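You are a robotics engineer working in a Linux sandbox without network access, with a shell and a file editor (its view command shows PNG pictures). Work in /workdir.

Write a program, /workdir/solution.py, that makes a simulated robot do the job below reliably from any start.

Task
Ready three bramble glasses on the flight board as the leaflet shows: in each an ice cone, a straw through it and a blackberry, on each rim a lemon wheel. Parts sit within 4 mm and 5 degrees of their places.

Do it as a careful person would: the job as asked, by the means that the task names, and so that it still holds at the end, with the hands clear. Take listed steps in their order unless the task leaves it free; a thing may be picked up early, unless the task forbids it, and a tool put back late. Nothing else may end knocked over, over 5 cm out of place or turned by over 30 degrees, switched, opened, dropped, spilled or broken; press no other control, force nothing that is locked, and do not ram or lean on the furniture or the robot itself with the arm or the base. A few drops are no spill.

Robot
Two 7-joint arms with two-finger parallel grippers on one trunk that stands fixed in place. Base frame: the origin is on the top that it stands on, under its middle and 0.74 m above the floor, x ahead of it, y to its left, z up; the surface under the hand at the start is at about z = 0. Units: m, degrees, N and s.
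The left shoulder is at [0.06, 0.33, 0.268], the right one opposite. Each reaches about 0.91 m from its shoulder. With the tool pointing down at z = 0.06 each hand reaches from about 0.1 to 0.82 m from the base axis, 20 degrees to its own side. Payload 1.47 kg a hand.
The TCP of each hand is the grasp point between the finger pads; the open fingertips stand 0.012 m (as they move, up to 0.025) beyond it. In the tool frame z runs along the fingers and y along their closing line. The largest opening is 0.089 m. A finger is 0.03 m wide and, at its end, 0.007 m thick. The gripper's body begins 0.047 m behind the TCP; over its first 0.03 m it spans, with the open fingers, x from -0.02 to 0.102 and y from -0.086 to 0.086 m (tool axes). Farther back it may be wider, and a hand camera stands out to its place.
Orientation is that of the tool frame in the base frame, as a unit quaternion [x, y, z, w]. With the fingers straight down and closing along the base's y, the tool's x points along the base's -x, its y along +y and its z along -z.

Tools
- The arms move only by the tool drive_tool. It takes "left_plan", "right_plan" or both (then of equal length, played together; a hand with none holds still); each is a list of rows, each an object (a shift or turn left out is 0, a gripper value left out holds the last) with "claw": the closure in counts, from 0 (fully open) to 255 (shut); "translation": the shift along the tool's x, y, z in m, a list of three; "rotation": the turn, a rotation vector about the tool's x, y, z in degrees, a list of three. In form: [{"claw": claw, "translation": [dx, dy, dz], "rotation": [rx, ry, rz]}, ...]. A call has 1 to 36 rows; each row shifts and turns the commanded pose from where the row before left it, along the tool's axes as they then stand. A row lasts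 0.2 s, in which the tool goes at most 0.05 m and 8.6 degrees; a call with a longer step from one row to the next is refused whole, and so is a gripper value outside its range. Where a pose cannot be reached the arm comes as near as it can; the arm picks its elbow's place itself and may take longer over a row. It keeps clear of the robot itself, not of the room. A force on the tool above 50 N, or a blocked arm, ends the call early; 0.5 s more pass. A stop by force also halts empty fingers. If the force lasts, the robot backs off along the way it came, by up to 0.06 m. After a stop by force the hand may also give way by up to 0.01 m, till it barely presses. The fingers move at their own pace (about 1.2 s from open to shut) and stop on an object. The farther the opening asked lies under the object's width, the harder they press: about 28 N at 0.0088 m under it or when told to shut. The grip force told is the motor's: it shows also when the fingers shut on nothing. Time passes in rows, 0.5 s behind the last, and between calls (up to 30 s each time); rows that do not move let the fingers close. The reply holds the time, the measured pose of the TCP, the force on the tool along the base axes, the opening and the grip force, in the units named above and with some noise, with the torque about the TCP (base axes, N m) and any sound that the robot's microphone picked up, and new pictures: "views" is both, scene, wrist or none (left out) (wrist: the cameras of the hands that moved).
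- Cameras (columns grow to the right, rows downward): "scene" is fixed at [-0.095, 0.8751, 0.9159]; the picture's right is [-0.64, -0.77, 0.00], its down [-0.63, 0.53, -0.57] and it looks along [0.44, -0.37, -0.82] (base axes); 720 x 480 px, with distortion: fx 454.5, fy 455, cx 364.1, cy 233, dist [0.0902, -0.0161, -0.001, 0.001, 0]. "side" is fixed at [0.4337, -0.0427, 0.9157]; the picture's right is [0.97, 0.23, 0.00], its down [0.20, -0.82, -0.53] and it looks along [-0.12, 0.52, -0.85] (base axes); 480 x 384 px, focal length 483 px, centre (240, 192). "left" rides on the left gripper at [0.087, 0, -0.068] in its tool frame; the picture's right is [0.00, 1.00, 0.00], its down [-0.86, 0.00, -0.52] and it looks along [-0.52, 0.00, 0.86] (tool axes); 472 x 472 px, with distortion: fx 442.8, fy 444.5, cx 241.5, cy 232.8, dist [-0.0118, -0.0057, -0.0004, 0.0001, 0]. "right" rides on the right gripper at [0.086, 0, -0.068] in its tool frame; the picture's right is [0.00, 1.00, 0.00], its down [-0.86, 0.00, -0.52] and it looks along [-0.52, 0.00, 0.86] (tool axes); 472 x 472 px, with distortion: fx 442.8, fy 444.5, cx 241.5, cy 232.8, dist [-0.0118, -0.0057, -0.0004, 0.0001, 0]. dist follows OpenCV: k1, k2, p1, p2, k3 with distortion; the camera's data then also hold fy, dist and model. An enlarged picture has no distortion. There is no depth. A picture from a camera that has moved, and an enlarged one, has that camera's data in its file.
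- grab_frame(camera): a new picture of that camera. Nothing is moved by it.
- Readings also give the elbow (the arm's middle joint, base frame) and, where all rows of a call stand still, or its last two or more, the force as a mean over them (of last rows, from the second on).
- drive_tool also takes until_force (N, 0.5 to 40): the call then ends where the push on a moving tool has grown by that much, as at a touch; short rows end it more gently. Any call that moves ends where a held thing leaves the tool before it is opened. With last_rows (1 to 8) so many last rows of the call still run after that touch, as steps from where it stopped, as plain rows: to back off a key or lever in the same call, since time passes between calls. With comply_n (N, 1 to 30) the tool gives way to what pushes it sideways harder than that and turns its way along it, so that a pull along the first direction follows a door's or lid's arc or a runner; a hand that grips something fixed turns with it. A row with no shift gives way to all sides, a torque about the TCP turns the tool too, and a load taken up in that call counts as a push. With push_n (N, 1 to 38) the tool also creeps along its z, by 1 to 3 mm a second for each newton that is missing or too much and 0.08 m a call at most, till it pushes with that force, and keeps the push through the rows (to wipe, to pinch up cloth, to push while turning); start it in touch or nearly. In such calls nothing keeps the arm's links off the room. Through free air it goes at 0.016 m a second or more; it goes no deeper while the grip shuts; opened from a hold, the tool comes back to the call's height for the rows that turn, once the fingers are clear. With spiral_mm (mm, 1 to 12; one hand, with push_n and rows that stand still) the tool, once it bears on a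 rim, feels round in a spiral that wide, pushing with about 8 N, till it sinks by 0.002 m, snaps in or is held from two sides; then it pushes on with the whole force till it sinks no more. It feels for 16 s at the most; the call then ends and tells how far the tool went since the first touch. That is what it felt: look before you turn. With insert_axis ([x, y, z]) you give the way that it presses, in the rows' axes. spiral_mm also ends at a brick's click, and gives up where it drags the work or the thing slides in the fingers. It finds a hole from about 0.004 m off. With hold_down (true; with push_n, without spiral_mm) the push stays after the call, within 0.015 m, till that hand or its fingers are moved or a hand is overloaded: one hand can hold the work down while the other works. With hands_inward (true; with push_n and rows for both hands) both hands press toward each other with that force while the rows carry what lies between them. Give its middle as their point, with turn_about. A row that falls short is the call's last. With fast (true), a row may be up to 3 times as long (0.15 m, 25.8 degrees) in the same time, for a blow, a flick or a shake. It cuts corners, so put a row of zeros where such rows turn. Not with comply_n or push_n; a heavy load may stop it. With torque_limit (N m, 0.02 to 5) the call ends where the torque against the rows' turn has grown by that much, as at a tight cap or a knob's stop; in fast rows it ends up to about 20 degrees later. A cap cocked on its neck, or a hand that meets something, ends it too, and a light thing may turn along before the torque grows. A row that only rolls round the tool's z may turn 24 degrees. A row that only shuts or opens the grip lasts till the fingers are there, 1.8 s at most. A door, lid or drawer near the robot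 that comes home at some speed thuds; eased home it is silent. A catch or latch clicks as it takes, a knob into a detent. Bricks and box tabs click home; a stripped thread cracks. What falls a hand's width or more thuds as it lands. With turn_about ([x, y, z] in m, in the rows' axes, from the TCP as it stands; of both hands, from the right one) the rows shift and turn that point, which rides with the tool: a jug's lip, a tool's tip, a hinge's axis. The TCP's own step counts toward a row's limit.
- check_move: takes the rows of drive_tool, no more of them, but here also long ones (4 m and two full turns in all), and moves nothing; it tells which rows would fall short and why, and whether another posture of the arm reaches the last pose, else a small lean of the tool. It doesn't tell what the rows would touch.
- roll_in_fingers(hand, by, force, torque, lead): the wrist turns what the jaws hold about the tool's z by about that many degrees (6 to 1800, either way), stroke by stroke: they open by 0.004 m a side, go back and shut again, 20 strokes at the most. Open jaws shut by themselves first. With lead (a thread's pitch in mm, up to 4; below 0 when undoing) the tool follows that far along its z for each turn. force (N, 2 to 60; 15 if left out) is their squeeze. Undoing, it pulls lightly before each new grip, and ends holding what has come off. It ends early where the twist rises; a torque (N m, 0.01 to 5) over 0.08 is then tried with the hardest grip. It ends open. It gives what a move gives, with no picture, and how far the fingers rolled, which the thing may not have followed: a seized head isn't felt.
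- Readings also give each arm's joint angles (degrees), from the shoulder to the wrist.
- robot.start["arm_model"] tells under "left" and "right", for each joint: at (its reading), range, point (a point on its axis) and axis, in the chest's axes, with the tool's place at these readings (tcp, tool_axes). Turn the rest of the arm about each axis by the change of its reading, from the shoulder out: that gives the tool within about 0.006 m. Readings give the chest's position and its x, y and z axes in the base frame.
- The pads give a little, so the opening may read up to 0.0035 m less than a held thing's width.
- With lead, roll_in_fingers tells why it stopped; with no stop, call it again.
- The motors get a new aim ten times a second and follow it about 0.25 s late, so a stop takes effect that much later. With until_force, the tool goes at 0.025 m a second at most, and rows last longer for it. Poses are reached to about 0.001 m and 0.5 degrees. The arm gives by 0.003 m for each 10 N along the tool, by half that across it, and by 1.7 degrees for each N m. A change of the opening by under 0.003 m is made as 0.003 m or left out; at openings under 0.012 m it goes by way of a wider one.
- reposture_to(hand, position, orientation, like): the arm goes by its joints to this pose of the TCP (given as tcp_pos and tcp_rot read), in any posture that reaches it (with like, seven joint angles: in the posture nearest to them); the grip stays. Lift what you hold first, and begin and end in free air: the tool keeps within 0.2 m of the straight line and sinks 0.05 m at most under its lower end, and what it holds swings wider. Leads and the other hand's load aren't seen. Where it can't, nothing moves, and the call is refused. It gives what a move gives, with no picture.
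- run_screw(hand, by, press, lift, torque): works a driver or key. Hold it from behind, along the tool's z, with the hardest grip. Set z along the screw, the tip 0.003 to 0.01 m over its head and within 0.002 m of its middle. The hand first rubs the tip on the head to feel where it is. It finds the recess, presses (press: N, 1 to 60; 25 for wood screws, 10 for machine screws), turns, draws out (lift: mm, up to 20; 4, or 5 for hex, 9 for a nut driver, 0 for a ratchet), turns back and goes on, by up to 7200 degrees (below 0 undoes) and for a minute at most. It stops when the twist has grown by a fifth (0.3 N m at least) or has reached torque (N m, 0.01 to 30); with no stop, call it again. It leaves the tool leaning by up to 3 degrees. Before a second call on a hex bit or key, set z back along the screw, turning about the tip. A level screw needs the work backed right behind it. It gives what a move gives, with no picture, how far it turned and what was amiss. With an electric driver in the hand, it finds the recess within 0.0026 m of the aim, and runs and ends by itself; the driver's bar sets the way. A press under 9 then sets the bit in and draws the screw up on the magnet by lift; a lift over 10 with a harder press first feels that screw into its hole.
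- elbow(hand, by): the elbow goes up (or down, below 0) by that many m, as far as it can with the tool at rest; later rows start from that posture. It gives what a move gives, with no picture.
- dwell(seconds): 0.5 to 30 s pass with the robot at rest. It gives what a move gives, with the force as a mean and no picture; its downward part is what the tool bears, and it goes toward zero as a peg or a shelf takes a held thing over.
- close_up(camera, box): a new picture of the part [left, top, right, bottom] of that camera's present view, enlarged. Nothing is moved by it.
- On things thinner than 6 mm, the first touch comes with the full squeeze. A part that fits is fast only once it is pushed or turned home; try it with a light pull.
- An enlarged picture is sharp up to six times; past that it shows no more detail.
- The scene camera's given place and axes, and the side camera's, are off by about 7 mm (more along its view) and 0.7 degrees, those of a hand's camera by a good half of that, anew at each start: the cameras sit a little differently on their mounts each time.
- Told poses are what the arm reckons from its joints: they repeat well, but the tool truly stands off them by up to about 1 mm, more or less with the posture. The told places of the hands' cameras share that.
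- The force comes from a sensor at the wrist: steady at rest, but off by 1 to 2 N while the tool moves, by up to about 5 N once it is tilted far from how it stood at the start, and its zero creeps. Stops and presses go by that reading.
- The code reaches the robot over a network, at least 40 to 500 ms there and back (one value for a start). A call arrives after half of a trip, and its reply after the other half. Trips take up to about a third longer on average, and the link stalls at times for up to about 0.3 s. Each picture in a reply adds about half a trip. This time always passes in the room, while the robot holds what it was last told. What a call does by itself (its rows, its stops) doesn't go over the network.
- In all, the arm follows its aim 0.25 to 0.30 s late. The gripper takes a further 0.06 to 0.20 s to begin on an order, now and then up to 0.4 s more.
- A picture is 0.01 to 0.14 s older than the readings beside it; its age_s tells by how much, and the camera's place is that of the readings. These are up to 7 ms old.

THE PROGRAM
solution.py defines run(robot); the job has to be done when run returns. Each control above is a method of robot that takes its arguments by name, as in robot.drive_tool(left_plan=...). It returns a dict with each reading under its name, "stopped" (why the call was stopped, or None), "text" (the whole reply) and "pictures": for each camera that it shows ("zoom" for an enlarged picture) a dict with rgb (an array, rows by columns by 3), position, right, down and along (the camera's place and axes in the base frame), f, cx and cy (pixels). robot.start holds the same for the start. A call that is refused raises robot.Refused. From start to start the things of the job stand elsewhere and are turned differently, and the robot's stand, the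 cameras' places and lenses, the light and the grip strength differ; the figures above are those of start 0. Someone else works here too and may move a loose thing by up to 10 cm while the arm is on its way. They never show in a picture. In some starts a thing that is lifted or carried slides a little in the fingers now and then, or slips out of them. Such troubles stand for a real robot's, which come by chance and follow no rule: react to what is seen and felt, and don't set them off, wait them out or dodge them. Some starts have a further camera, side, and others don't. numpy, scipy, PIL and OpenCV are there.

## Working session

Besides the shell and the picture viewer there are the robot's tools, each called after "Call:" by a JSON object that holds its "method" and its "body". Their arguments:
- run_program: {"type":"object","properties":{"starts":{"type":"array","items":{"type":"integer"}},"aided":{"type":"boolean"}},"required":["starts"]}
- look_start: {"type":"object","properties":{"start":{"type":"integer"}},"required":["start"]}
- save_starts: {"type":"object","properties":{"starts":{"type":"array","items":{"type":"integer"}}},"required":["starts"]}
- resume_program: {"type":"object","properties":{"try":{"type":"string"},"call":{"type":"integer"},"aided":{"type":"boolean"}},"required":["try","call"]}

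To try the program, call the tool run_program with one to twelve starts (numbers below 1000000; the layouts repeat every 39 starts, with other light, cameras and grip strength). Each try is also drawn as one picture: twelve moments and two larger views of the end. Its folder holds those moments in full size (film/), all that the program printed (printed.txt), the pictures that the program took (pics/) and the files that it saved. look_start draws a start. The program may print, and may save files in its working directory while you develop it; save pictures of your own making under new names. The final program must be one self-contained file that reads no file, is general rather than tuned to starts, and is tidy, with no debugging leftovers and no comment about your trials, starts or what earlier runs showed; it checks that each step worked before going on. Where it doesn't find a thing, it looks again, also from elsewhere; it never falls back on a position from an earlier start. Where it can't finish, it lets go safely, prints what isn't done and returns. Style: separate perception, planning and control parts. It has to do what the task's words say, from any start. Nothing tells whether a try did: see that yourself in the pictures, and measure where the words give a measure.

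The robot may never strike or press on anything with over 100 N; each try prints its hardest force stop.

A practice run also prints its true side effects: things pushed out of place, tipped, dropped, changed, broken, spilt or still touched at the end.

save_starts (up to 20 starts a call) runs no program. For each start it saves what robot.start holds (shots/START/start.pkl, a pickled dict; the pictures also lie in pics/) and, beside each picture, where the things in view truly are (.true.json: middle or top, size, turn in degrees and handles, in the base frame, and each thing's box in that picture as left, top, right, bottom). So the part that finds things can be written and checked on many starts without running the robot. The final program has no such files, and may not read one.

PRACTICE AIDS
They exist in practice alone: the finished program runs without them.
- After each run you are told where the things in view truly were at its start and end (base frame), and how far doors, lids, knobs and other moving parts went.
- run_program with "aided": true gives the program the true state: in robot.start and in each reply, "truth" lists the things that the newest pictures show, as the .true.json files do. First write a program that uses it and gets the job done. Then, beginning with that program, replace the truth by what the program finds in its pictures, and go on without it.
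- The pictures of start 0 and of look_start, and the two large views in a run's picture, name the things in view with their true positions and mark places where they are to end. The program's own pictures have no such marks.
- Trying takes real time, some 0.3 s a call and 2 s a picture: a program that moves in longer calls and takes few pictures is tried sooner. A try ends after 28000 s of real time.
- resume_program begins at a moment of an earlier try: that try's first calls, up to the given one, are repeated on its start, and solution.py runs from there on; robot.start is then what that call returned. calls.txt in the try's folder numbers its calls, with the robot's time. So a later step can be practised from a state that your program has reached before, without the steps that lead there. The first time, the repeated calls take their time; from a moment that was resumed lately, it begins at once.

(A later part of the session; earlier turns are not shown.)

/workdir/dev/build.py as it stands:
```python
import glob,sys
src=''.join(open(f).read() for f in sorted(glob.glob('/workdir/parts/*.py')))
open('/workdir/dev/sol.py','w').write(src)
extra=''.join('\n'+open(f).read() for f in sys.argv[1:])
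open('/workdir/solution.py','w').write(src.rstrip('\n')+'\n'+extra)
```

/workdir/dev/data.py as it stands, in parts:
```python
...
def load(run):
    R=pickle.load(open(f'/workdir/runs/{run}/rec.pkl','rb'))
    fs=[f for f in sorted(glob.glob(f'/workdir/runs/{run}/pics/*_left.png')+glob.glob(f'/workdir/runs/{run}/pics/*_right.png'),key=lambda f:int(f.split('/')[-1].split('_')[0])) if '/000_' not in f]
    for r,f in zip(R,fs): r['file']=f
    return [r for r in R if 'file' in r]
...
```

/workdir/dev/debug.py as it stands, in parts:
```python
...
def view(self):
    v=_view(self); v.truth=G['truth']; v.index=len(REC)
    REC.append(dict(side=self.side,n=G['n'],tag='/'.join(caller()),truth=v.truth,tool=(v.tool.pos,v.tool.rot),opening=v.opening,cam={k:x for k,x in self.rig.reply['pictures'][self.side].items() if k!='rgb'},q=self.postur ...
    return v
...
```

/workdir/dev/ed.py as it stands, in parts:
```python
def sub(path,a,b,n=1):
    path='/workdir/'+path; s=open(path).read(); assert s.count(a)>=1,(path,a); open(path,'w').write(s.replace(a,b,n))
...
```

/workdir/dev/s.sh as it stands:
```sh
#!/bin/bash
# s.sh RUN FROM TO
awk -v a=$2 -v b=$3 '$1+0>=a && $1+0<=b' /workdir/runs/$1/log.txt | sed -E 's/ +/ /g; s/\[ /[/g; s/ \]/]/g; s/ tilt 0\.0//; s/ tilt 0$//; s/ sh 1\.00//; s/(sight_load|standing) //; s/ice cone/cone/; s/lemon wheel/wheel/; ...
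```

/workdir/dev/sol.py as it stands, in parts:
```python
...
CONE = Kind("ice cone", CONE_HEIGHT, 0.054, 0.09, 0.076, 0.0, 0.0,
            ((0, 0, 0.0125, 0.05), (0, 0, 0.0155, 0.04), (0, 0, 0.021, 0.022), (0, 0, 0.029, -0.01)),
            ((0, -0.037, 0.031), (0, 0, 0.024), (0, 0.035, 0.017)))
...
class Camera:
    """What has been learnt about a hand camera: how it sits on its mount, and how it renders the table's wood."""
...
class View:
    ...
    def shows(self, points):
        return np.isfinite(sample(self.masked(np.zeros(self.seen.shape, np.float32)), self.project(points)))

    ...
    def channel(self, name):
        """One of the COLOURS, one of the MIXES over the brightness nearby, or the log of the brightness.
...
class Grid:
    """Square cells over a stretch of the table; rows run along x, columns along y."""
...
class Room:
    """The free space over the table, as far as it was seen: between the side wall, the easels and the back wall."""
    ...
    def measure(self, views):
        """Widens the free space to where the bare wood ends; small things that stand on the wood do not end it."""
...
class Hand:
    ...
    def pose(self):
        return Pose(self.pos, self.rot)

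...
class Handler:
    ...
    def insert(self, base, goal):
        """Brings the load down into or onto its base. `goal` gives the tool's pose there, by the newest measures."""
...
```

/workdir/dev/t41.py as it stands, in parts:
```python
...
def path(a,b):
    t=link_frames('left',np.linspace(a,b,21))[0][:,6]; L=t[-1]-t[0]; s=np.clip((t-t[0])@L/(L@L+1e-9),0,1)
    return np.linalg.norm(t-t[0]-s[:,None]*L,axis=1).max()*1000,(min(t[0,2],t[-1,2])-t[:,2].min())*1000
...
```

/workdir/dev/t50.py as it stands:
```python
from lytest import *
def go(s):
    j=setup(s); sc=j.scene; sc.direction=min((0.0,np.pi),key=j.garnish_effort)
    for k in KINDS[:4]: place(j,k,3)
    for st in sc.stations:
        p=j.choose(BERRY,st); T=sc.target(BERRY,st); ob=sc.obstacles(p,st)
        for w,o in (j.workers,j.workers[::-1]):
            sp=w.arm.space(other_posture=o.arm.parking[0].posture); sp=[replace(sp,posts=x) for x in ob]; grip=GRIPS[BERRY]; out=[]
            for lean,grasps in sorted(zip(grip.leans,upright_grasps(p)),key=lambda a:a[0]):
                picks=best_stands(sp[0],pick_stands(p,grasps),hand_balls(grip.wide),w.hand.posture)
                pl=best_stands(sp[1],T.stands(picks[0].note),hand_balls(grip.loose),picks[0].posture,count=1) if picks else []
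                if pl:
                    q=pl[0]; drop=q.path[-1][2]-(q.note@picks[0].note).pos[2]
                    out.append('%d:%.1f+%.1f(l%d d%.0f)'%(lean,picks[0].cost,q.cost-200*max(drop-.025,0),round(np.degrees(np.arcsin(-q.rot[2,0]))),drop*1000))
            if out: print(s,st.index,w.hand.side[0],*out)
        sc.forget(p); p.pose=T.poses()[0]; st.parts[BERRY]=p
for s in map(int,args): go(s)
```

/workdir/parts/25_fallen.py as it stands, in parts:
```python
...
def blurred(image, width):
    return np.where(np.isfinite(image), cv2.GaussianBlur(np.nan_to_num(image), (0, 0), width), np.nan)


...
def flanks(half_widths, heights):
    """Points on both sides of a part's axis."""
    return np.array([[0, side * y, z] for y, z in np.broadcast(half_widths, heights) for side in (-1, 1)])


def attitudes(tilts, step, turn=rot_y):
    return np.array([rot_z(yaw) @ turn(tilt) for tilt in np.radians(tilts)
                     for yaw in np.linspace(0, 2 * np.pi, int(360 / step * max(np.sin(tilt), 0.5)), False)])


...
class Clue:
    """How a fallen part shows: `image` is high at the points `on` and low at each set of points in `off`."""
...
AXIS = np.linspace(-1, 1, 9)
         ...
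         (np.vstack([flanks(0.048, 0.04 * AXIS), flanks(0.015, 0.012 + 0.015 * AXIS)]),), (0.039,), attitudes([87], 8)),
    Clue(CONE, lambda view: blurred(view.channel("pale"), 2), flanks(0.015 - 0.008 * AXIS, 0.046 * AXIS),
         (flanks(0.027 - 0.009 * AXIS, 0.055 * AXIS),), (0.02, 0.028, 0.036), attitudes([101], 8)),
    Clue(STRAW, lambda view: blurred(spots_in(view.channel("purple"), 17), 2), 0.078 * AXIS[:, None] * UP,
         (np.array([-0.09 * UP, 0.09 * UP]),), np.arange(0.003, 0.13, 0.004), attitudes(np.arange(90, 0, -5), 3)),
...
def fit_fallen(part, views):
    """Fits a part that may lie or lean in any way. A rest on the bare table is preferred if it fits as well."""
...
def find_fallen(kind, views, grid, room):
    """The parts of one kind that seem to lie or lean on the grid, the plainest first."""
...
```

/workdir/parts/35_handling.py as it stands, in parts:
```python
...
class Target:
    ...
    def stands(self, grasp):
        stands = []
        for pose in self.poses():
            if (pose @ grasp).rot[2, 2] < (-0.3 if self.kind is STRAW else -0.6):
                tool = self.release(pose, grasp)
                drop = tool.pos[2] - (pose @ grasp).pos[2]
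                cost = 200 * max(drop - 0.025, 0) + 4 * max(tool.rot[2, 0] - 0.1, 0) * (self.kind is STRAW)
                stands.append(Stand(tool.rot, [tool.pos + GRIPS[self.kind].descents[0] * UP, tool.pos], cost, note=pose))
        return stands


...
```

```bash
cd /workdir && cat dev/ed.py dev/tfall.py | head -80; python3 dev/t49.py 06 07; cat parts/23_fit.py | sed -n 1,265p
```

```text
def sub(path,a,b,n=1):
    path='/workdir/'+path; s=open(path).read(); assert s.count(a)>=1,(path,a); open(path,'w').write(s.replace(a,b,n))
def between(path,a,b,new):
    path='/workdir/'+path; s=open(path).read(); i=s.index(a); j=s.index(b,i+1) if b else len(s); open(path,'w').write(s[:i]+new+s[j:])
from fell import *
import time
C=cases(DROPS); ims=[]
for k in [KINDS[int(i)] for i in sys.argv[1]]:
    for c in C:
        if c['kind'] is not k or (k in(CONE,GLASS) and c['t']['tilt']<20): continue
        V=c['V'][2:4]; t0=time.time(); g=Grid(c['c'][:2]-.2,c['c'][:2]+.2,.004)
        F=find_fallen(k,V,g,c['room']); T=truths(c['V'],k); o=''; V=c['V'][4:6]; got=None
        for p in F:
            t=min(T,key=lambda t:np.linalg.norm(t['centre']-p.pos)); d=np.linalg.norm(p.pos-t['centre']); q0=fit_standing(p,c['V'][2:4],.0003).quality
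            if d>.012: f=fit_fallen(p,V); o+=' (%.2f>%.2f sh%.1f)'%(q0,f.quality,f.shown)
            elif np.linalg.norm(t['centre']-c['c'])<.003 and not got:
                got=f=fit_fallen(p,V); pose=with_slot(f.pose,V) if k is WHEEL else f.pose
                o+=' [%.2f>%.2f e%s t%.0f/%d]'%(q0,f.quality,((pose.pos-t['centre'])*1000).round().astype(int),np.degrees(pose.tilt),t['tilt'])
                im=overlay(f,V[0],{WHEEL:.035,BERRY:.025}.get(k,.09),150)
                if k is WHEEL: a,b=(V[0].project(pose.apply([[0,0,0],[0,0,-.02]]))-V[0].project(pose.pos))*150/(2*.035/V[0].pixel_size(pose.pos))+75; cv2.line(im,tuple(map(int,a)),tuple(map(int,b)),(255,0,0))
                ims.append(im)
        print(k.name[-5:],c['run'][-1:],'%.0fs'%(time.time()-t0),re.sub(r' +',' ',o).replace('[ ','['),'' if got else 'MISSED')
montage(ims,6,(150,150),'m1.png')
(-45, 0) 1 t mean 0.1 sd 0.0  z 6.9 sd 0.0  cone 1.6 [0.1]
(-30, -45) 1 t mean -0.6 sd 0.0  z 11.0 sd 0.0  cone 2.9 [0.6]
(-30, -30) 1 t mean 0.3 sd 0.0  z 0.0 sd 0.0  cone 1.5 [0.3]
(-30, 0) 6 t mean 0.0 sd 0.3  z 8.5 sd 3.8  cone 1.8 [0.4 0.3 0.3 0.3 0.2]
(-15, 0) 4 t mean -0.3 sd 0.4  z 8.3 sd 2.5  cone 2.0 [0.9 0.3 0.1 0. ]
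(-15, 15) 10 t mean -0.1 sd 0.4  z 9.1 sd 2.4  cone 2.3 [0.8 0.7 0.7 0.5 0.4]
(0, -15) 15 t mean -0.2 sd 2.2  z 6.1 sd 4.3  cone 1.7 [7.5 2.6 1.8 1.4 1.2]
(0, 15) 29 t mean -0.2 sd 1.0  z 6.8 sd 3.1  cone 1.9 [2.5 2.2 2.1 1.9 1.3]
(15, -15) 8 t mean -0.5 sd 1.4  z 6.4 sd 2.5  cone 1.9 [3.9 1.2 0.8 0.6 0.5]
(15, 15) 3 t mean -0.2 sd 0.4  z 8.5 sd 1.8  cone 2.3 [0.7 0.3 0.2]
(15, 45) 1 t mean 0.9 sd 0.0  z 9.9 sd 0.0  cone 2.4 [0.9]
(30, 30) 1 t mean 0.1 sd 0.0  z 0.0 sd 0.0  cone 2.8 [0.1]
(30, 45) 7 t mean 0.2 sd 0.5  z 7.3 sd 2.1  cone 1.8 [1.  0.8 0.5 0.5 0.1]
# ======================================================================================
# Perception: fitting outlines
# ======================================================================================

def circle(radius, z, count=48):
    return heading(np.arange(count) * 2 * np.pi / count) * radius + z * UP


def on_wheel(radius, count, y=0.0):
    return circle(radius, y, count)[:, [1, 2, 0]]


BOARD_SOLID = np.array([[x * BOARD_LENGTH, y * BOARD_WIDTH, z * BOARD_TOP]
                        for x in (-0.5, 0.5) for y in (-0.5, 0.5) for z in (-0.5, 0.5)])
CONE_SOLID = np.vstack([circle(CONE_FOOT_RADIUS, -CONE_HEIGHT / 2), circle(CONE_TOP_RADIUS, CONE_HEIGHT / 2)])
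STRAW_SOLID = np.vstack([circle(STRAW_RADIUS, z * STRAW_LENGTH, 12) for z in (-0.5, 0.5)])
WHEEL_SOLID = np.vstack([circle(WHEEL_RADIUS, y * WHEEL_THICKNESS)[:, [0, 2, 1]] for y in (-0.5, 0.5)])
BERRY_SOLID = np.vstack([circle(np.cos(a), np.sin(a), 32) for a in np.linspace(-1.5, 1.5, 17)]) * BERRY_AXES * BERRY_LOOK
GLASS_SOLID = np.vstack([circle(SEAT_RADIUS, -GLASS_HEIGHT / 2), circle(RIM_RADIUS + LIP_RADIUS, GLASS_HEIGHT / 2)])
SOLIDS = {GLASS: GLASS_SOLID, CONE: CONE_SOLID, STRAW: STRAW_SOLID, WHEEL: WHEEL_SOLID, BERRY: BERRY_SOLID}
FACES = {kind: np.unique(ConvexHull(solid).equations.round(6), axis=0) for kind, solid in SOLIDS.items()}


@dataclass
class Trace:
    """Points of an outline in the part's frame, with their outward normals in one picture."""
    view: View
    points: np.ndarray
    normals: np.ndarray
    cues: tuple             # (channel, sign, offset): `sign` times the channel falls outward at that offset
    weight: float = 1.0

    def responses(self, pose, shifts, side=1.1):
        """How well the picture shows the outline (0 to 1) at its pixels plus `shifts` (points, k, 2); NaN if hidden."""
        points, normals, total = pose.apply(self.points), self.normals[:, None], 0
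        pixels, size = self.view.project(points)[:, None] + shifts, self.view.pixel_size(points)[:, None, None]
        for channel, sign, offset in self.cues:
            inner, outer = (sample(self.view.channel(channel), pixels + normals * (offset / size + s)) for s in (-side, side))
            fall = np.abs(inner - outer) if sign == 0 else np.maximum(sign * (inner - outer), 0)
            total = total + fall / (fall + (0.1 if channel in MIXES else 0.25))
        return np.where(self.view.hides(points)[:, None], np.nan, total / len(self.cues))

    @property
    def weights(self):
        return np.full(len(self.points), 20 * self.weight / len(self.points))


def ring_trace(view, pose, points, cues, weight=1.0):
    pixels = view.project(pose.apply(points))
    along = np.roll(pixels, -1, 0) - np.roll(pixels, 1, 0)
    normals = unit(along[:, ::-1] * [1, -1] + 1e-9)
    return Trace(view, points, normals * np.sign(np.sum(normals * (pixels - pixels.mean(0)))), cues, weight)


def silhouette_trace(view, pose, solid, cues, weight=1.0, count=80):
    """The outline of a convex solid; half of the points go by its length, half by its bending."""
    pixels = view.project(pose.apply(solid))
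    first = cv2.convexHull(pixels.astype(np.float32), returnPoints=False)[:, 0]
    second = np.roll(first, -1)
    along = pixels[second] - pixels[first]
    length, bend = np.linalg.norm(along, axis=1), np.abs(wrap(bearing(along) - np.roll(bearing(along), 1)))
    ends = np.r_[0, np.cumsum(length / length.sum() + (bend + np.roll(bend, -1)) / (2 * bend.sum()))]
    place = np.interp((np.arange(count) + 0.5) * 2 / count, ends, np.arange(len(ends)))
    edge, share = place.astype(int), (0.1 + 0.8 * (place % 1))[:, None]
    normals = unit(along[edge, ::-1] * [1, -1] + 1e-9)
    return Trace(view, solid[first[edge]] * (1 - share) + solid[second[edge]] * share, normals, cues, weight)


def glass_traces(view, pose):
    lip = (("grey", 1, -LIP_RADIUS), ("grey", -1, LIP_RADIUS))
    traces = [ring_trace(view, pose, circle(RIM_RADIUS, GLASS_HEIGHT / 2 - LIP_RADIUS / 2, 96), lip, 0.3 if pose.tilt > LYING else 1)]
    if pose.tilt > LYING:
        traces.append(silhouette_trace(view, pose, GLASS_SOLID * [0.96, 0.96, 1], (("grey", 0, 0),)))
    return traces


def cone_traces(view, pose):
    """The dark bore, as far as the funnel's lip leaves it in sight; in glare the lip and the top's edge do not show."""
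    if pose.tilt > LYING:
        return [silhouette_trace(view, pose, CONE_SOLID, (("grey", 1, 0), ("grey", 0, 0), ("pale", 1, 0)))]
    top, eye = CONE_HEIGHT / 2, pose.inverse().apply(view.eye().pos)
    mouth = circle(CONE_BORE, top) + at_height(eye, 0) * FUNNEL_DEPTH / max(eye[2] - top + FUNNEL_DEPTH, 0.02)
    mouth[:, :2] *= np.minimum(1, FUNNEL_RADIUS / np.linalg.norm(mouth[:, :2], axis=1, keepdims=True))
    traces = [ring_trace(view, pose, mouth, (("grey", -1, 0),)),
              silhouette_trace(view, pose, CONE_SOLID, (("grey", 0, 0),), 0.4)]
    if not view.glares(pose.apply(circle(CONE_TOP_RADIUS - 0.002, top))):
        traces += [ring_trace(view, pose, circle(FUNNEL_RADIUS, top), (("grey", -1, 0),), 0.6),
                   ring_trace(view, pose, circle(CONE_TOP_RADIUS, top), (("grey", 0, 0),), 0.8)]
    return traces


def straw_traces(view, pose):
    traces = [silhouette_trace(view, pose, STRAW_SOLID, (("magenta", 1, 0), ("purple", 1, 0), ("grey", -1, 0))),
              ring_trace(view, pose, circle(STRAW_BORE, STRAW_LENGTH / 2, 24), (("grey", -1, 0),), 0.5)]
    return traces[:1] if pose.tilt > LYING else traces


def wheel_traces(view, pose):
    if Part(WHEEL, pose).lying:     # its face may glare white, and its rind is lost in the shade
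        face = on_wheel(WHEEL_RADIUS - 0.0005, 64, np.sign(pose.rot[2, 1]) * WHEEL_THICKNESS / 2)
        return [ring_trace(view, pose, face, (("grey", 1, 0),))]
    return [silhouette_trace(view, pose, WHEEL_SOLID, (("gold", 1, 0), ("grey", 0, 0)))]


def berry_traces(view, pose):
    return [silhouette_trace(view, pose, BERRY_SOLID, (("grey", -1, 0),))]


def board_traces(view, pose):
    seats = [ring_trace(view, pose, circle(SEAT_RADIUS, BOARD_TOP / 2) + [k * SEAT_PITCH, 0, 0], (("grey", -1, 0),), 0.5)
             for k in (-1, 0, 1)]
    return seats + [silhouette_trace(view, pose, BOARD_SOLID, (("grey", -1, 0), ("wood", -1, 0)), count=160)]


TRACES = {BOARD: board_traces, GLASS: glass_traces, CONE: cone_traces, STRAW: straw_traces, WHEEL: wheel_traces,
          BERRY: berry_traces}
LEAST_QUALITY = {BOARD: 0.2, GLASS: 0.28, CONE: 0.26, STRAW: 0.42, WHEEL: 0.36, BERRY: 0.35}
LEAST_SHOWN = {BOARD: 0.08, GLASS: 0.15, CONE: 0.2, STRAW: 0.2, WHEEL: 0.2, BERRY: 0.2}
STEEP_ENOUGH = 1.05     # a flatter line of sight shows neither a glass's rim nor a shift on the table well


def slide(direction, spread):
    """A freedom of a fit: a shift, with the spread to expect."""
    return np.r_[np.asarray(direction) * spread, 0, 0, 0]


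def swivel(axis, spread):
    """A freedom of a fit: a turn about an axis through the fit's pivot, with the spread to expect."""
    return np.r_[0, 0, 0, np.asarray(axis) * spread]


def on_table(spread, turn=0.0):
    return [slide((1, 0, 0), spread), slide((0, 1, 0), spread)] + [swivel(UP, turn)] * (turn > 0)


@dataclass
class Fit:
    pose: Pose
    quality: float      # how well the pictures show the outline there, 0 to 1
    shown: float        # the share of the outline that the best picture has in view
    matches: list       # (trace, pixels found, weights)

    def confirms(self, kind):
        return self.shown > LEAST_SHOWN[kind] and self.quality > LEAST_QUALITY[kind]

    def refutes(self, kind):
        """Whether the place is in view and clearly does not show the part."""
        return self.shown > LEAST_SHOWN[kind] and self.quality < 0.65 * LEAST_QUALITY[kind]


def fit_outline(traces_of, views, start, freedoms, searched=3, pivot=None):
    """Moves a pose along its freedoms till its outline lies on the edges in the pictures.

    The first `searched` freedoms are tried out over 2.5 spreads; then each point is drawn to its nearest edge."""
    freedoms, pivot = np.array(freedoms), start.pos if pivot is None else pivot
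    count, searched = len(freedoms), min(searched, len(freedoms))
    views = [view for view in views if view.depth(start.pos) > 0.04]
    if not views:
        return Fit(start, 0.0, 0.0, [])

    def pose_at(x):
        twist = x @ freedoms
        turn = matrix_of(twist[3:])
        return Pose(pivot + twist[:3] + turn @ (start.pos - pivot), turn @ start.rot)

    def linearised(x):
        """The traces at x, and how their pixels move with each freedom (points, freedoms, 2)."""
        traces = [trace for view in views for trace in traces_of(view, pose_at(x))]
        poses = [pose_at(x + 0.01 * e) for e in np.vstack([np.zeros(count), np.eye(count)])]
        pixels = [np.stack([t.view.project(pose.apply(t.points)) for pose in poses], 1) for t in traces]
        return traces, [100 * (p[:, 1:] - p[:, :1]) for p in pixels]

    x, span = np.zeros(count), np.full(searched, 2.5)
    for _ in range(3):
        traces, motions = linearised(x)
        travel = 2 * span * np.percentile(np.linalg.norm(np.concatenate(motions)[:, :searched], axis=2), 90, axis=0)
        pace = max(1.5, (np.prod(travel + 3) / 3000) ** (1 / searched))
        axes = [np.linspace(-s, s, 2 * int(t / pace / 2) + 3) for s, t in zip(span, travel)]
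        trials = np.stack(np.meshgrid(*axes), -1).reshape(-1, searched)
        score = sum(t.weights @ np.nan_to_num(t.responses(pose_at(x), trials @ m[:, :searched], 0.6 + pace / 2), nan=0.15)
                    for t, m in zip(traces, motions)) / sum(t.weights.sum() for t in traces)
        x[:searched] += trials[np.argmax(score - 0.003 * ((x[:searched] + trials) ** 2).sum(1))]
        span = np.minimum(span, [2.5 * (axis[1] - axis[0]) for axis in axes])
        if pace == 1.5:
            break

    steps = np.arange(-7, 7.1, 0.5)
    for windows in ((3.0, 2.5, 2.0), (2.0, 1.6, 1.6), (1.6, 1.3, 1.3, 1.3)):
        traces, motions = linearised(x)
        normals, weights = (np.concatenate([getattr(t, name) for t in traces]) for name in ("normals", "weights"))
        pixels = np.concatenate([t.view.project(pose_at(x).apply(t.points)) for t in traces])
        slopes = np.einsum("nfp,np->nf", np.concatenate(motions), normals)
        raw = np.concatenate([t.responses(pose_at(x), t.normals[:, None] * steps[:, None]) for t in traces])
        response, change = np.nan_to_num(raw), np.zeros(count)
        for window in windows:
            pull = response ** 6 * np.exp(-0.5 * ((steps - (slopes @ change)[:, None]) / window) ** 2)
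            found = (pull @ steps) / (pull.sum(1) + 1e-12)
            trust = weights * pull.max(1) ** (1 / 3) / (1 + ((found - slopes @ change) / window * 2) ** 2) / 0.3 ** 2
            change = np.linalg.solve(slopes.T * trust @ slopes + np.eye(count), slopes.T @ (trust * found) - x)
        x = x + change
    off = np.abs(steps - (slopes @ change)[:, None])
    visible = np.isfinite(raw[:, len(steps) // 2])
    sharpness = (response * (off <= 1)).max(1) - np.average(response, 1, (off >= 3.5) + 1e-9)
    quality = float(sharpness @ (weights * visible) / max(weights @ visible, 1e-6))
    cuts = np.cumsum([len(t.points) for t in traces])[:-1]
    shown = max(part.mean() for part in np.array_split(visible, len(views)))
    return Fit(pose_at(x), quality, float(shown),
               list(zip(traces, np.split(pixels + normals * found[:, None], cuts), np.split(trust * visible, cuts))))


def fit_standing(part, views, spread):
    """Fits a part that stands where it is believed to, give or take about 2.5 times `spread`."""
    turn = {BOARD: 3 * spread, WHEEL: 0.1, BERRY: 0.2}.get(part.kind, 0.03 * part.lying)
    return fit_outline(TRACES[part.kind], views, part.pose, on_table(spread, turn))


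def fit_freely(part, views, spread):
    """Fits a part that may also stand higher or lower, or lean; this takes views from two sides."""
    kind, leans = part.kind, [swivel(axis, 0.04) for axis in np.eye(3)[:2]]
    if kind is STRAW:
        freedoms = on_table(spread) + leans + [slide(UP, 0.002)]
        return fit_outline(straw_traces, views, part.pose, freedoms, 4, part.pose.apply(0.05 * UP))
    turns = {WHEEL: leans + [swivel(UP, 0.1)], BERRY: [swivel(UP, 0.3)]}.get(kind, [])
    rise = slide(UP, 2 * spread if kind is BERRY else spread)
    return fit_outline(TRACES[kind], views, part.pose, on_table(spread) + [rise] + turns)


def grip_axes(tool):
    """The level direction in the plane of the pads, and the closing line."""
    return unit(np.cross(tool.rot[:, 1], UP)), tool.rot[:, 1]


def fit_gripped(part, view):
    """Fits a part that the fingers have closed on, while it still rests where it stood."""
    along, across = grip_axes(view.tool)
    if part.kind is STRAW:
        freedoms = [swivel(across, 0.02), swivel(along, 0.006), slide(across, 0.0005)]
        return fit_outline(straw_traces, [view], part.pose, freedoms, pivot=part.pose.apply(-STRAW_LENGTH / 2 * UP))
    freedoms = [slide(across, 0.001)] + [slide(along, 0.001)] * bool(view.slant(part.pos) < STEEP_ENOUGH)
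    return fit_outline(TRACES[part.kind], [view], part.pose, freedoms)


def fit_held(part, view):
    """Fits a carried part: it may have slid, but not upward, and a straw may have swung between the pads.

    One picture does not tell how far off a small part is, so that gets only one freedom in the plane of the pads."""
    along, across = grip_axes(view.tool)
    down, level, sideways = slide(UP, 0.003), slide(along, 0.0006), slide(across, 0.0007)
    if part.lying and part.kind is not BERRY:
        choices = [[sideways]]
    elif part.kind is STRAW:
        end_in_sight = view.shows(part.pose.apply(-STRAW_LENGTH / 2 * UP))
        swings = [swivel(across, 0.025)] * bool(end_in_sight) + [swivel(along, 0.006), sideways]
        choices = [[down] + swings, swings]
    elif part.kind is GLASS:
        choices = [[down, level, sideways], [level, sideways]]
    else:
        choices = [[down, sideways], [sideways]] if view.slant(part.pos) > 0.4 else [[sideways]]
    for freedoms in choices:
        fit = fit_outline(TRACES[part.kind], [view], part.pose, freedoms, pivot=view.tool.apply(0.015 * UP))
        if fit.pose.pos[2] < part.pos[2] + 0.0012:
            break
    return fit
```

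```bash
cd /workdir && cp -r parts parts_bak_074 && python3 - <<'P'
import sys; sys.path.insert(0,'dev')
from ed import *
sub('parts/35_handling.py','200 * max(drop - 0.025, 0)','500 * max(drop - 0.027, 0)')
sub('dev/t50.py','200*max(drop-.025,0)','500*max(drop-.027,0)')
P
python3 dev/build.py dev/debug.py; cd dev; cat lytest.py | head -40; timeout 550 python3 t50.py 2 6 2>&1 | tail -30
```

```text
import sys; sys.argv,args=sys.argv[:1],sys.argv[1:]
from plantest import *
import plantest as P
def setup(s):
    P.T=truth(s%39); R.start=pickle.load(open(f'shots/{s}/start.pkl','rb')); P.EV=[]
    j=Job(R); j.idle.arm.park(); j.worker.scout.survey(); return j
def place(j,kind,n):
    for st in j.scene.stations[:n]:
        p=j.choose(kind,st); j.scene.forget(p); p.pose=j.scene.target(kind,st).poses()[0]; p.checked=True; st.parts[kind]=p
def trial(s,kind,seed,pose=None,n=None):
    g=np.random.default_rng(seed); j=setup(s); sc=j.scene
    for k in KINDS[:KINDS.index(kind)]: place(j,k,3)
    n=g.integers(3) if n is None else n
    place(j,kind,n); st=sc.stations[n]; p=j.choose(kind,st)
    _,ang,h=RESTS[kind][0]; o=p.pos
    for _ in range(200):
        c=pose or Pose(at_height(o+g.uniform(.04,.16)*heading(g.uniform(0,6.3)),h),rot_z(g.uniform(0,6.3))@rot_y(np.radians(ang)))
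        b=Part(kind,c).balls(); b[:,3]*=.85
        if pose or (post_gaps(b[None,:,:3],b[:,3],sc.posts([p]))[0]>0 and (b[:,1]+b[:,3]).max()<sc.room.wall_y and sc.room.admits(c.pos,-.04) and j.worker.arm.space().column_gap(b[None,:,:3],b[:,3])[0]>0): break
    p.pose=c; start=c
    for q in sc.stocked(kind):
        if q is not p: q.baffled=['x']*40
    t0=time.time()
    for i in range(6):
        try: j.bring(p,st)
        except Setback as e: j.recover(e,p,st)
        if kind in st.parts: break
    print(s,seed,kind.name,np.round(start.pos[:2],2),'mouth %.0f'%np.degrees(bearing(start.rot[:,2])),'wall %.2f'%sc.room.wall_y,'OK' if kind in st.parts else 'FAIL',' '.join(P.EV).replace("'",''),'%ds'%(time.time()-t0),flush=True)
    return kind in st.parts
if __name__=='__main__':
    kind={'g':GLASS,'c':CONE,'s':STRAW}[args[0]]
    r=[trial(s%39,kind,s) for s in range(int(args[1]),int(args[2]))]
    print(sum(r),'of',len(r))
2 -1 l -45:1.2+1.5(l0 d28) -30:0.7+1.9(l0 d28) -15:0.6+2.5(l0 d28) 0:0.5+1.0(l30 d35) 15:0.5+1.0(l45 d35) 30:1.3+1.2(l45 d32)
2 -1 r -45:1.7+1.7(l0 d28) -30:0.9+2.1(l0 d28) -15:0.7+2.6(l0 d28) 0:0.6+1.1(l-30 d35) 15:0.8+0.9(l-15 d33) 30:1.4+0.8(l-15 d34)
2 0 l -45:2.6+1.6(l0 d28) -30:0.8+1.9(l0 d28) -15:0.6+2.5(l0 d28) 0:1.2+1.0(l30 d35) 15:1.1+2.1(l-15 d33) 30:1.8+1.4(l45 d32)
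2 0 r -45:1.2+1.3(l0 d28) -30:1.0+1.7(l0 d28) -15:1.1+2.4(l0 d28) 0:1.2+1.1(l-30 d35) 15:0.7+0.9(l-15 d33) 30:1.3+1.3(l45 d32)
2 1 l -30:2.3+1.9(l0 d28) -15:1.0+2.6(l0 d28) 0:0.8+1.0(l30 d35) 15:0.5+1.2(l-15 d33) 30:2.6+1.0(l-15 d34)
2 1 r -45:0.9+1.7(l0 d28) -30:0.6+2.0(l0 d28) -15:0.5+2.6(l0 d28) 0:0.8+1.1(l-30 d35) 15:0.8+1.3(l-15 d33) 30:1.6+1.2(l45 d32) 45:2.4+1.4(l45 d30)
6 -1 l -45:0.9+5.5(l0 d45) -30:1.0+4.1(l-45 d36) -15:0.7+2.9(l-45 d41) 0:0.6+4.0(l15 d40) 15:0.6+2.3(l45 d41) 30:0.8+2.3(l45 d36) 45:2.2+2.9(l45 d30)
6 0 l -45:1.1+2.1(l0 d28) -30:0.7+2.0(l0 d28) -15:0.6+2.6(l0 d28) 0:0.5+2.1(l15 d40) 15:0.4+2.4(l-15 d33) 30:0.6+4.0(l0 d28) 45:2.4+3.2(l0 d28)
6 1 l -45:1.0+1.3(l0 d28) -30:0.4+1.6(l0 d28) -15:0.3+2.3(l0 d28) 0:0.3+1.0(l30 d35) 15:0.2+1.1(l-15 d33) 30:1.2+1.3(l45 d32)
```

```bash
cd /workdir && cat dev/fell.py; dev/s.sh 074_start84 520 640 150 | grep -v OFFP | head -70
```

```text
from data import *
import re
def cases(runs):
    out=[]
    for run in runs:
        R=load(run); cam=Camera(); cam.wood=R[-1]['wood']; cam.mount=R[-1]['mount']
        room=Room(); room.measure([view(r,cam) for r in R if 'find_wall' in r['tag'] or 'sweep' in r['tag']][:14])
        for l in open(f'/workdir/runs/{run}/log.txt'):
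            m=re.search(r'FELL (.*?) \[(.*?)\] (\S+) (\S+) from .* views (\d+)',l)
            if m:
                k=[k for k in KINDS if k.name==m[1]][0]; c=np.array(m[2].split(),float)/1000; i=int(m[5])
                if c[2]<0: continue
                V=[view(r,cam) for r in R[i:i+6]]
                t=min((t for v in V[2:] for t in v.rec['truth'] if NAMES.get(t['name']) is k),key=lambda t:np.linalg.norm(t['centre']-c))
                out.append(dict(run=run,kind=k,t=t,c=np.array(t['centre']),V=V,room=room))
    return out
DROPS=['054_start0','054_start1','054_start8','054_start9']
if __name__=='__main__':
    C=cases(DROPS)
    ims=[crop(c['V'][4],c['c'],.04 if c['kind'] is WHEEL else .1,200) for k in (WHEEL,STRAW) for c in C if c['kind'] is k]
    montage(ims,6,(200,200),'m1.png')
 520 closed 29.6 mm 22.1 N lean 0
 523 closed 29.3 mm 21.4 N lean -0
 524 flat 2.5 lean 0 [29.68, 29.64, 29.31, 28.64, 29.51, 29.62]
 532 v93 approach cone q 0.47 moved [-0.3 -0.8 0.] ERR [-1.2 -0.7 0.]
 536 v94 approach cone q 0.51 moved [0.4 0.7 0.] ERR [-0.8 0. 0.]
 540 feel False [-0.2 -0.6 0.] [0.1 0.6 0.1] lean -0
 541 closed 28.7 mm 21.6 N lean 0
 542 v95 take gripped cone q 0.49 sh 0.96 moved [0.3 -0.3 -0.] ERR [-0.6 -0.3 -0.]
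 542 v95 learn_skew gripped cone q 0.49 sh 0.96 moved [0.3 -0.3 -0.] ERR [-0.6 -0.3 -0.]
 544 v96 held cone q 0.56 sh 0.96 moved [-0.1 0.2 -0.1] tilt 0.2 ERR [-0.5 -0.2 -0.6]
 545 DROPPED reposture_to stopped (left hand): the held thing left [351.3 529.7 230.7]
 545 BLOCK from [-22.9 -23.3 22.4 140.2 9.7 62. 25.4] to [-47.6 -23.3 -10.1 139.3 -4.7 63.8 16.7] at [-37.6 -22.7 2.7 138.8 1.8 63.9 20.1]
 545 SETBACK in travel Dropped a part has slipped out of the fingers
 545 SETBACK in put Dropped a part has slipped out of the fingers
 545 SETBACK in bring Dropped a part has slipped out of the fingers
 551 v98 find_loose cone q 0.26 moved [0.2 0.1 0.] ERR [-96. 79.1 0.] tilt 51
 555 v100 examine fallen cone q 0.19 sh 0.90 UNC moved [-0.1 -8.5 -14.3] tilt 99.8 ERR [-207.3 -101.8 -34.9] tilt 51
 555 EXAMINED False [284.7 359.2 19.1] tilt 100 lying
 559 v102 examine fallen cone q 0.09 sh 0.90 UNC moved [-1.9 -0.5 -0.5] tilt 102.3 ERR [-0.4 -8.3 -22.1] tilt 51
 559 EXAMINED False [491.6 452.7 31.9] tilt 102 lying
 563 v104 find_loose cone q 0.19 UNC moved [0. -0. 0.] ERR [-107.3 67.8 0.] tilt 51
 567 v106 find_loose cone q 0.20 sh 0.97 UNC moved [0.6 0.2 0.] ERR [-79.5 23.5 0.] tilt 51
 567 v106 find_loose cone q 0.21 UNC moved [-1.5 2. 0.] ERR [-63.9 -12.9 -4.] tilt 51
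 592 v118 find_loose cone q 0.35 moved [-0. 0. 0.] ERR [-2. -8.2 -22.]
 592 v118 find_loose cone q 0.21 UNC moved [0. -0.1 0.] ERR [6.4 -2.2 -22.]
 592 v118 find_loose cone q 0.26 sh 0.77 moved [1.5 -0.8 0.] ERR [-152.3 91.7 -4.] tilt 51
 596 v120 examine fallen cone q 0.18 UNC moved [2. 2.2 -11.4] tilt 105.4 ERR [131.1 -157.7 -68.3]
 596 EXAMINED False [205.1 331.3 7.7] tilt 105 lying
 608 v126 find_loose cone q 0.28 sh 0.63 moved [-0.1 -0.1 0.] ERR [-164.2 -432.8 0.] tilt 51
 612 v128 examine fallen cone q 0.14 UNC moved [1.6 -1.1 0.] tilt 99.8 ERR [-171.3 -486.6 -34.9] tilt 51
 612 EXAMINED False [320.7 -25.6 19.1] tilt 100 lying
 617 v130 examine fallen cone q 0.27 moved [5.5 -0.5 0.] tilt 99.8 ERR [28.2 -460.9 -34.9] tilt 51
 617 EXAMINED False [520.2 0.1 19.1] tilt 100 lying
 621 v132 find_loose cone q 0.22 sh 0.89 UNC moved [-1.3 0.2 0.] ERR [-8. -515. 0.] tilt 51
 621 stock cone [[328.0, 28.0, 54.0]]
 621 TRUE cone ['[74 489 76] 0', '[157 560 76] 0', '[492 461 54] 51']
 621 eff left 1.5
 629 v133 approach cone q 0.14 sh 0.90 UNC moved [6.8 1.9 0.] ERR [-157.4 -430.9 0.] tilt 51
 629 SETBACK in take Missing a cone was not found
 629 SETBACK in bring Missing a cone was not found
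```

```bash
cd /workdir && grep -n "LYING\b" parts/*.py | head; grep -n "def upright" -A6 parts/*.py; grep -n "def lying" -A6 parts/*.py; python3 - <<'P'
import sys; sys.path.insert(0,'dev')
from ed import *
sub('parts/25_fallen.py','''    Clue(CONE, lambda view: blurred(view.channel("pale"), 2), flanks(0.015 - 0.008 * AXIS, 0.046 * AXIS),
         (flanks(0.027 - 0.009 * AXIS, 0.055 * AXIS),), (0.02, 0.028, 0.036), attitudes([101], 8)),
''','''    *(Clue(CONE, lambda view: blurred(view.channel("pale"), 2), flanks(0.015 - 0.008 * AXIS, 0.046 * AXIS),
           (flanks(0.027 - 0.009 * AXIS, 0.055 * AXIS),), heights, attitudes(tilts, 8))
      for heights, tilts in (((0.02, 0.028, 0.036), [101]), ((0.04, 0.048, 0.056), [80, 65, 50, 35]))),
''')
P
python3 dev/build.py dev/debug.py; cat > dev/t51.py <<'P'
from data import *
import time
R=load('074_start84'); cam=Camera(); cam.wood=R[-1]['wood']; 
L=[r for r in R if r['side']=='left']; cam.wood=R[97]['wood']; cam.mount=R[97]['mount']
room=Room(); room.measure([view(r,cam) for r in R if 'find_wall' in r['tag'] or 'sweep' in r['tag']][:14])
T=np.array([.492,.461,.054]); ims=[]
print('free_x',np.interp(.461,room.YS,room.free_x))
for i in (97,103,105,107,117):
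    V=[view(R[k],cam) for k in (i,i+1)]; t0=time.time()
    print(i,[v.shows(T) for v in V],R[i]['tag'])
    F=find_fallen(CONE,V,Grid(T[:2]-.2,T[:2]+.2,.004),room)
    for p in F:
        f=fit_fallen(p,V); g=fit_fallen(p,[view(R[k],cam) for k in (101,102)])
        print('   ',((p.pos-T)*1000).round(),'tilt %.0f q %.2f > close %.2f'%(np.degrees(p.pose.tilt),f.quality,g.quality),((g.pose.pos-T)*1000).round(1),np.degrees(g.pose.tilt).round(),'%.0fs'%(time.time()-t0))
P
cd dev; python3 t51.py
```

```text
parts/10_geometry.py:6:LEANING, LYING = 0.2, 0.6       # tilts from which a part no longer counts as upright, and as standing
parts/10_geometry.py:119:        return abs(self.pose.rot[2, 1]) > np.sin(LYING) if self.kind is WHEEL else self.pose.tilt > LYING
parts/23_fit.py:71:    traces = [ring_trace(view, pose, circle(RIM_RADIUS, GLASS_HEIGHT / 2 - LIP_RADIUS / 2, 96), lip, 0.3 if pose.tilt > LYING else 1)]
parts/23_fit.py:72:    if pose.tilt > LYING:
parts/23_fit.py:79:    if pose.tilt > LYING:
parts/23_fit.py:95:    return traces[:1] if pose.tilt > LYING else traces
parts/10_geometry.py:113:    def upright(self):
parts/10_geometry.py-114-        return self.pose.tilt < LEANING
parts/10_geometry.py-115-
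parts/10_geometry.py-116-    @property
parts/10_geometry.py-117-    def lying(self):
parts/10_geometry.py-118-        """A wheel that has rolled on its edge does not lie."""
parts/10_geometry.py-119-        return abs(self.pose.rot[2, 1]) > np.sin(LYING) if self.kind is WHEEL else self.pose.tilt > LYING
--
parts/35_handling.py:120:def upright_grasps(part, in_passing=False):
parts/35_handling.py-121-    """For each lean of the fingers, the grasps that the part's symmetry allows.
parts/35_handling.py-122-
parts/35_handling.py-123-    A berry is taken by its ends; if it is only to be set down elsewhere, any way will do."""
parts/35_handling.py-124-    grip, turns = GRIPS[part.kind], like_turns(part.kind) + np.pi / 2 * (part.kind is BERRY)
parts/35_handling.py-125-    leans = grip.leans
parts/35_handling.py-126-    if part.kind is BERRY and in_passing:
parts/10_geometry.py:117:    def lying(self):
parts/10_geometry.py-118-        """A wheel that has rolled on its edge does not lie."""
parts/10_geometry.py-119-        return abs(self.pose.rot[2, 1]) > np.sin(LYING) if self.kind is WHEEL else self.pose.tilt > LYING
parts/10_geometry.py-120-
parts/10_geometry.py-121-    def balls(self):
parts/10_geometry.py-122-        shape = np.array(self.kind.balls)
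parts/10_geometry.py-123-        return np.c_[self.pose.apply(shape[:, [0, 0, 1]] * [1, 0, 1]), shape[:, 2]]
--
parts/50_job.py:596:    def lying_spots(self, part, target, obstacles):
parts/50_job.py-597-        """Where the part could be laid such that a new grip can bring it to the target."""
parts/50_job.py-598-        return Spots(part.kind, [pose for pose in self.scene.clearing(part, lying=True).poses
parts/50_job.py-599-                                 if self.least_effort(Part(part.kind, pose), target, obstacles) < 3 * self.EASY])
parts/50_job.py-600-
parts/50_job.py-601-    def check(self, part, station):
parts/50_job.py-602-        """Measures a placed part and does its fine work; tells whether it can stay where it is."""
free_x 0.5
97 [np.True_, np.True_] look_at/look_twice/take_stock
103 [np.True_, np.True_] look_at/look_twice/take_stock
    [-2. -1.  0.] tilt 53 q 0.51 > close 0.47 [-0.5 -2.1  3.5] 53.0 12s
105 [np.True_, np.True_] look_at/look_twice/take_stock
107 [np.False_, np.True_] look_at/look_twice/take_stock
117 [np.False_, np.False_] look_at/look_twice/take_stock
```

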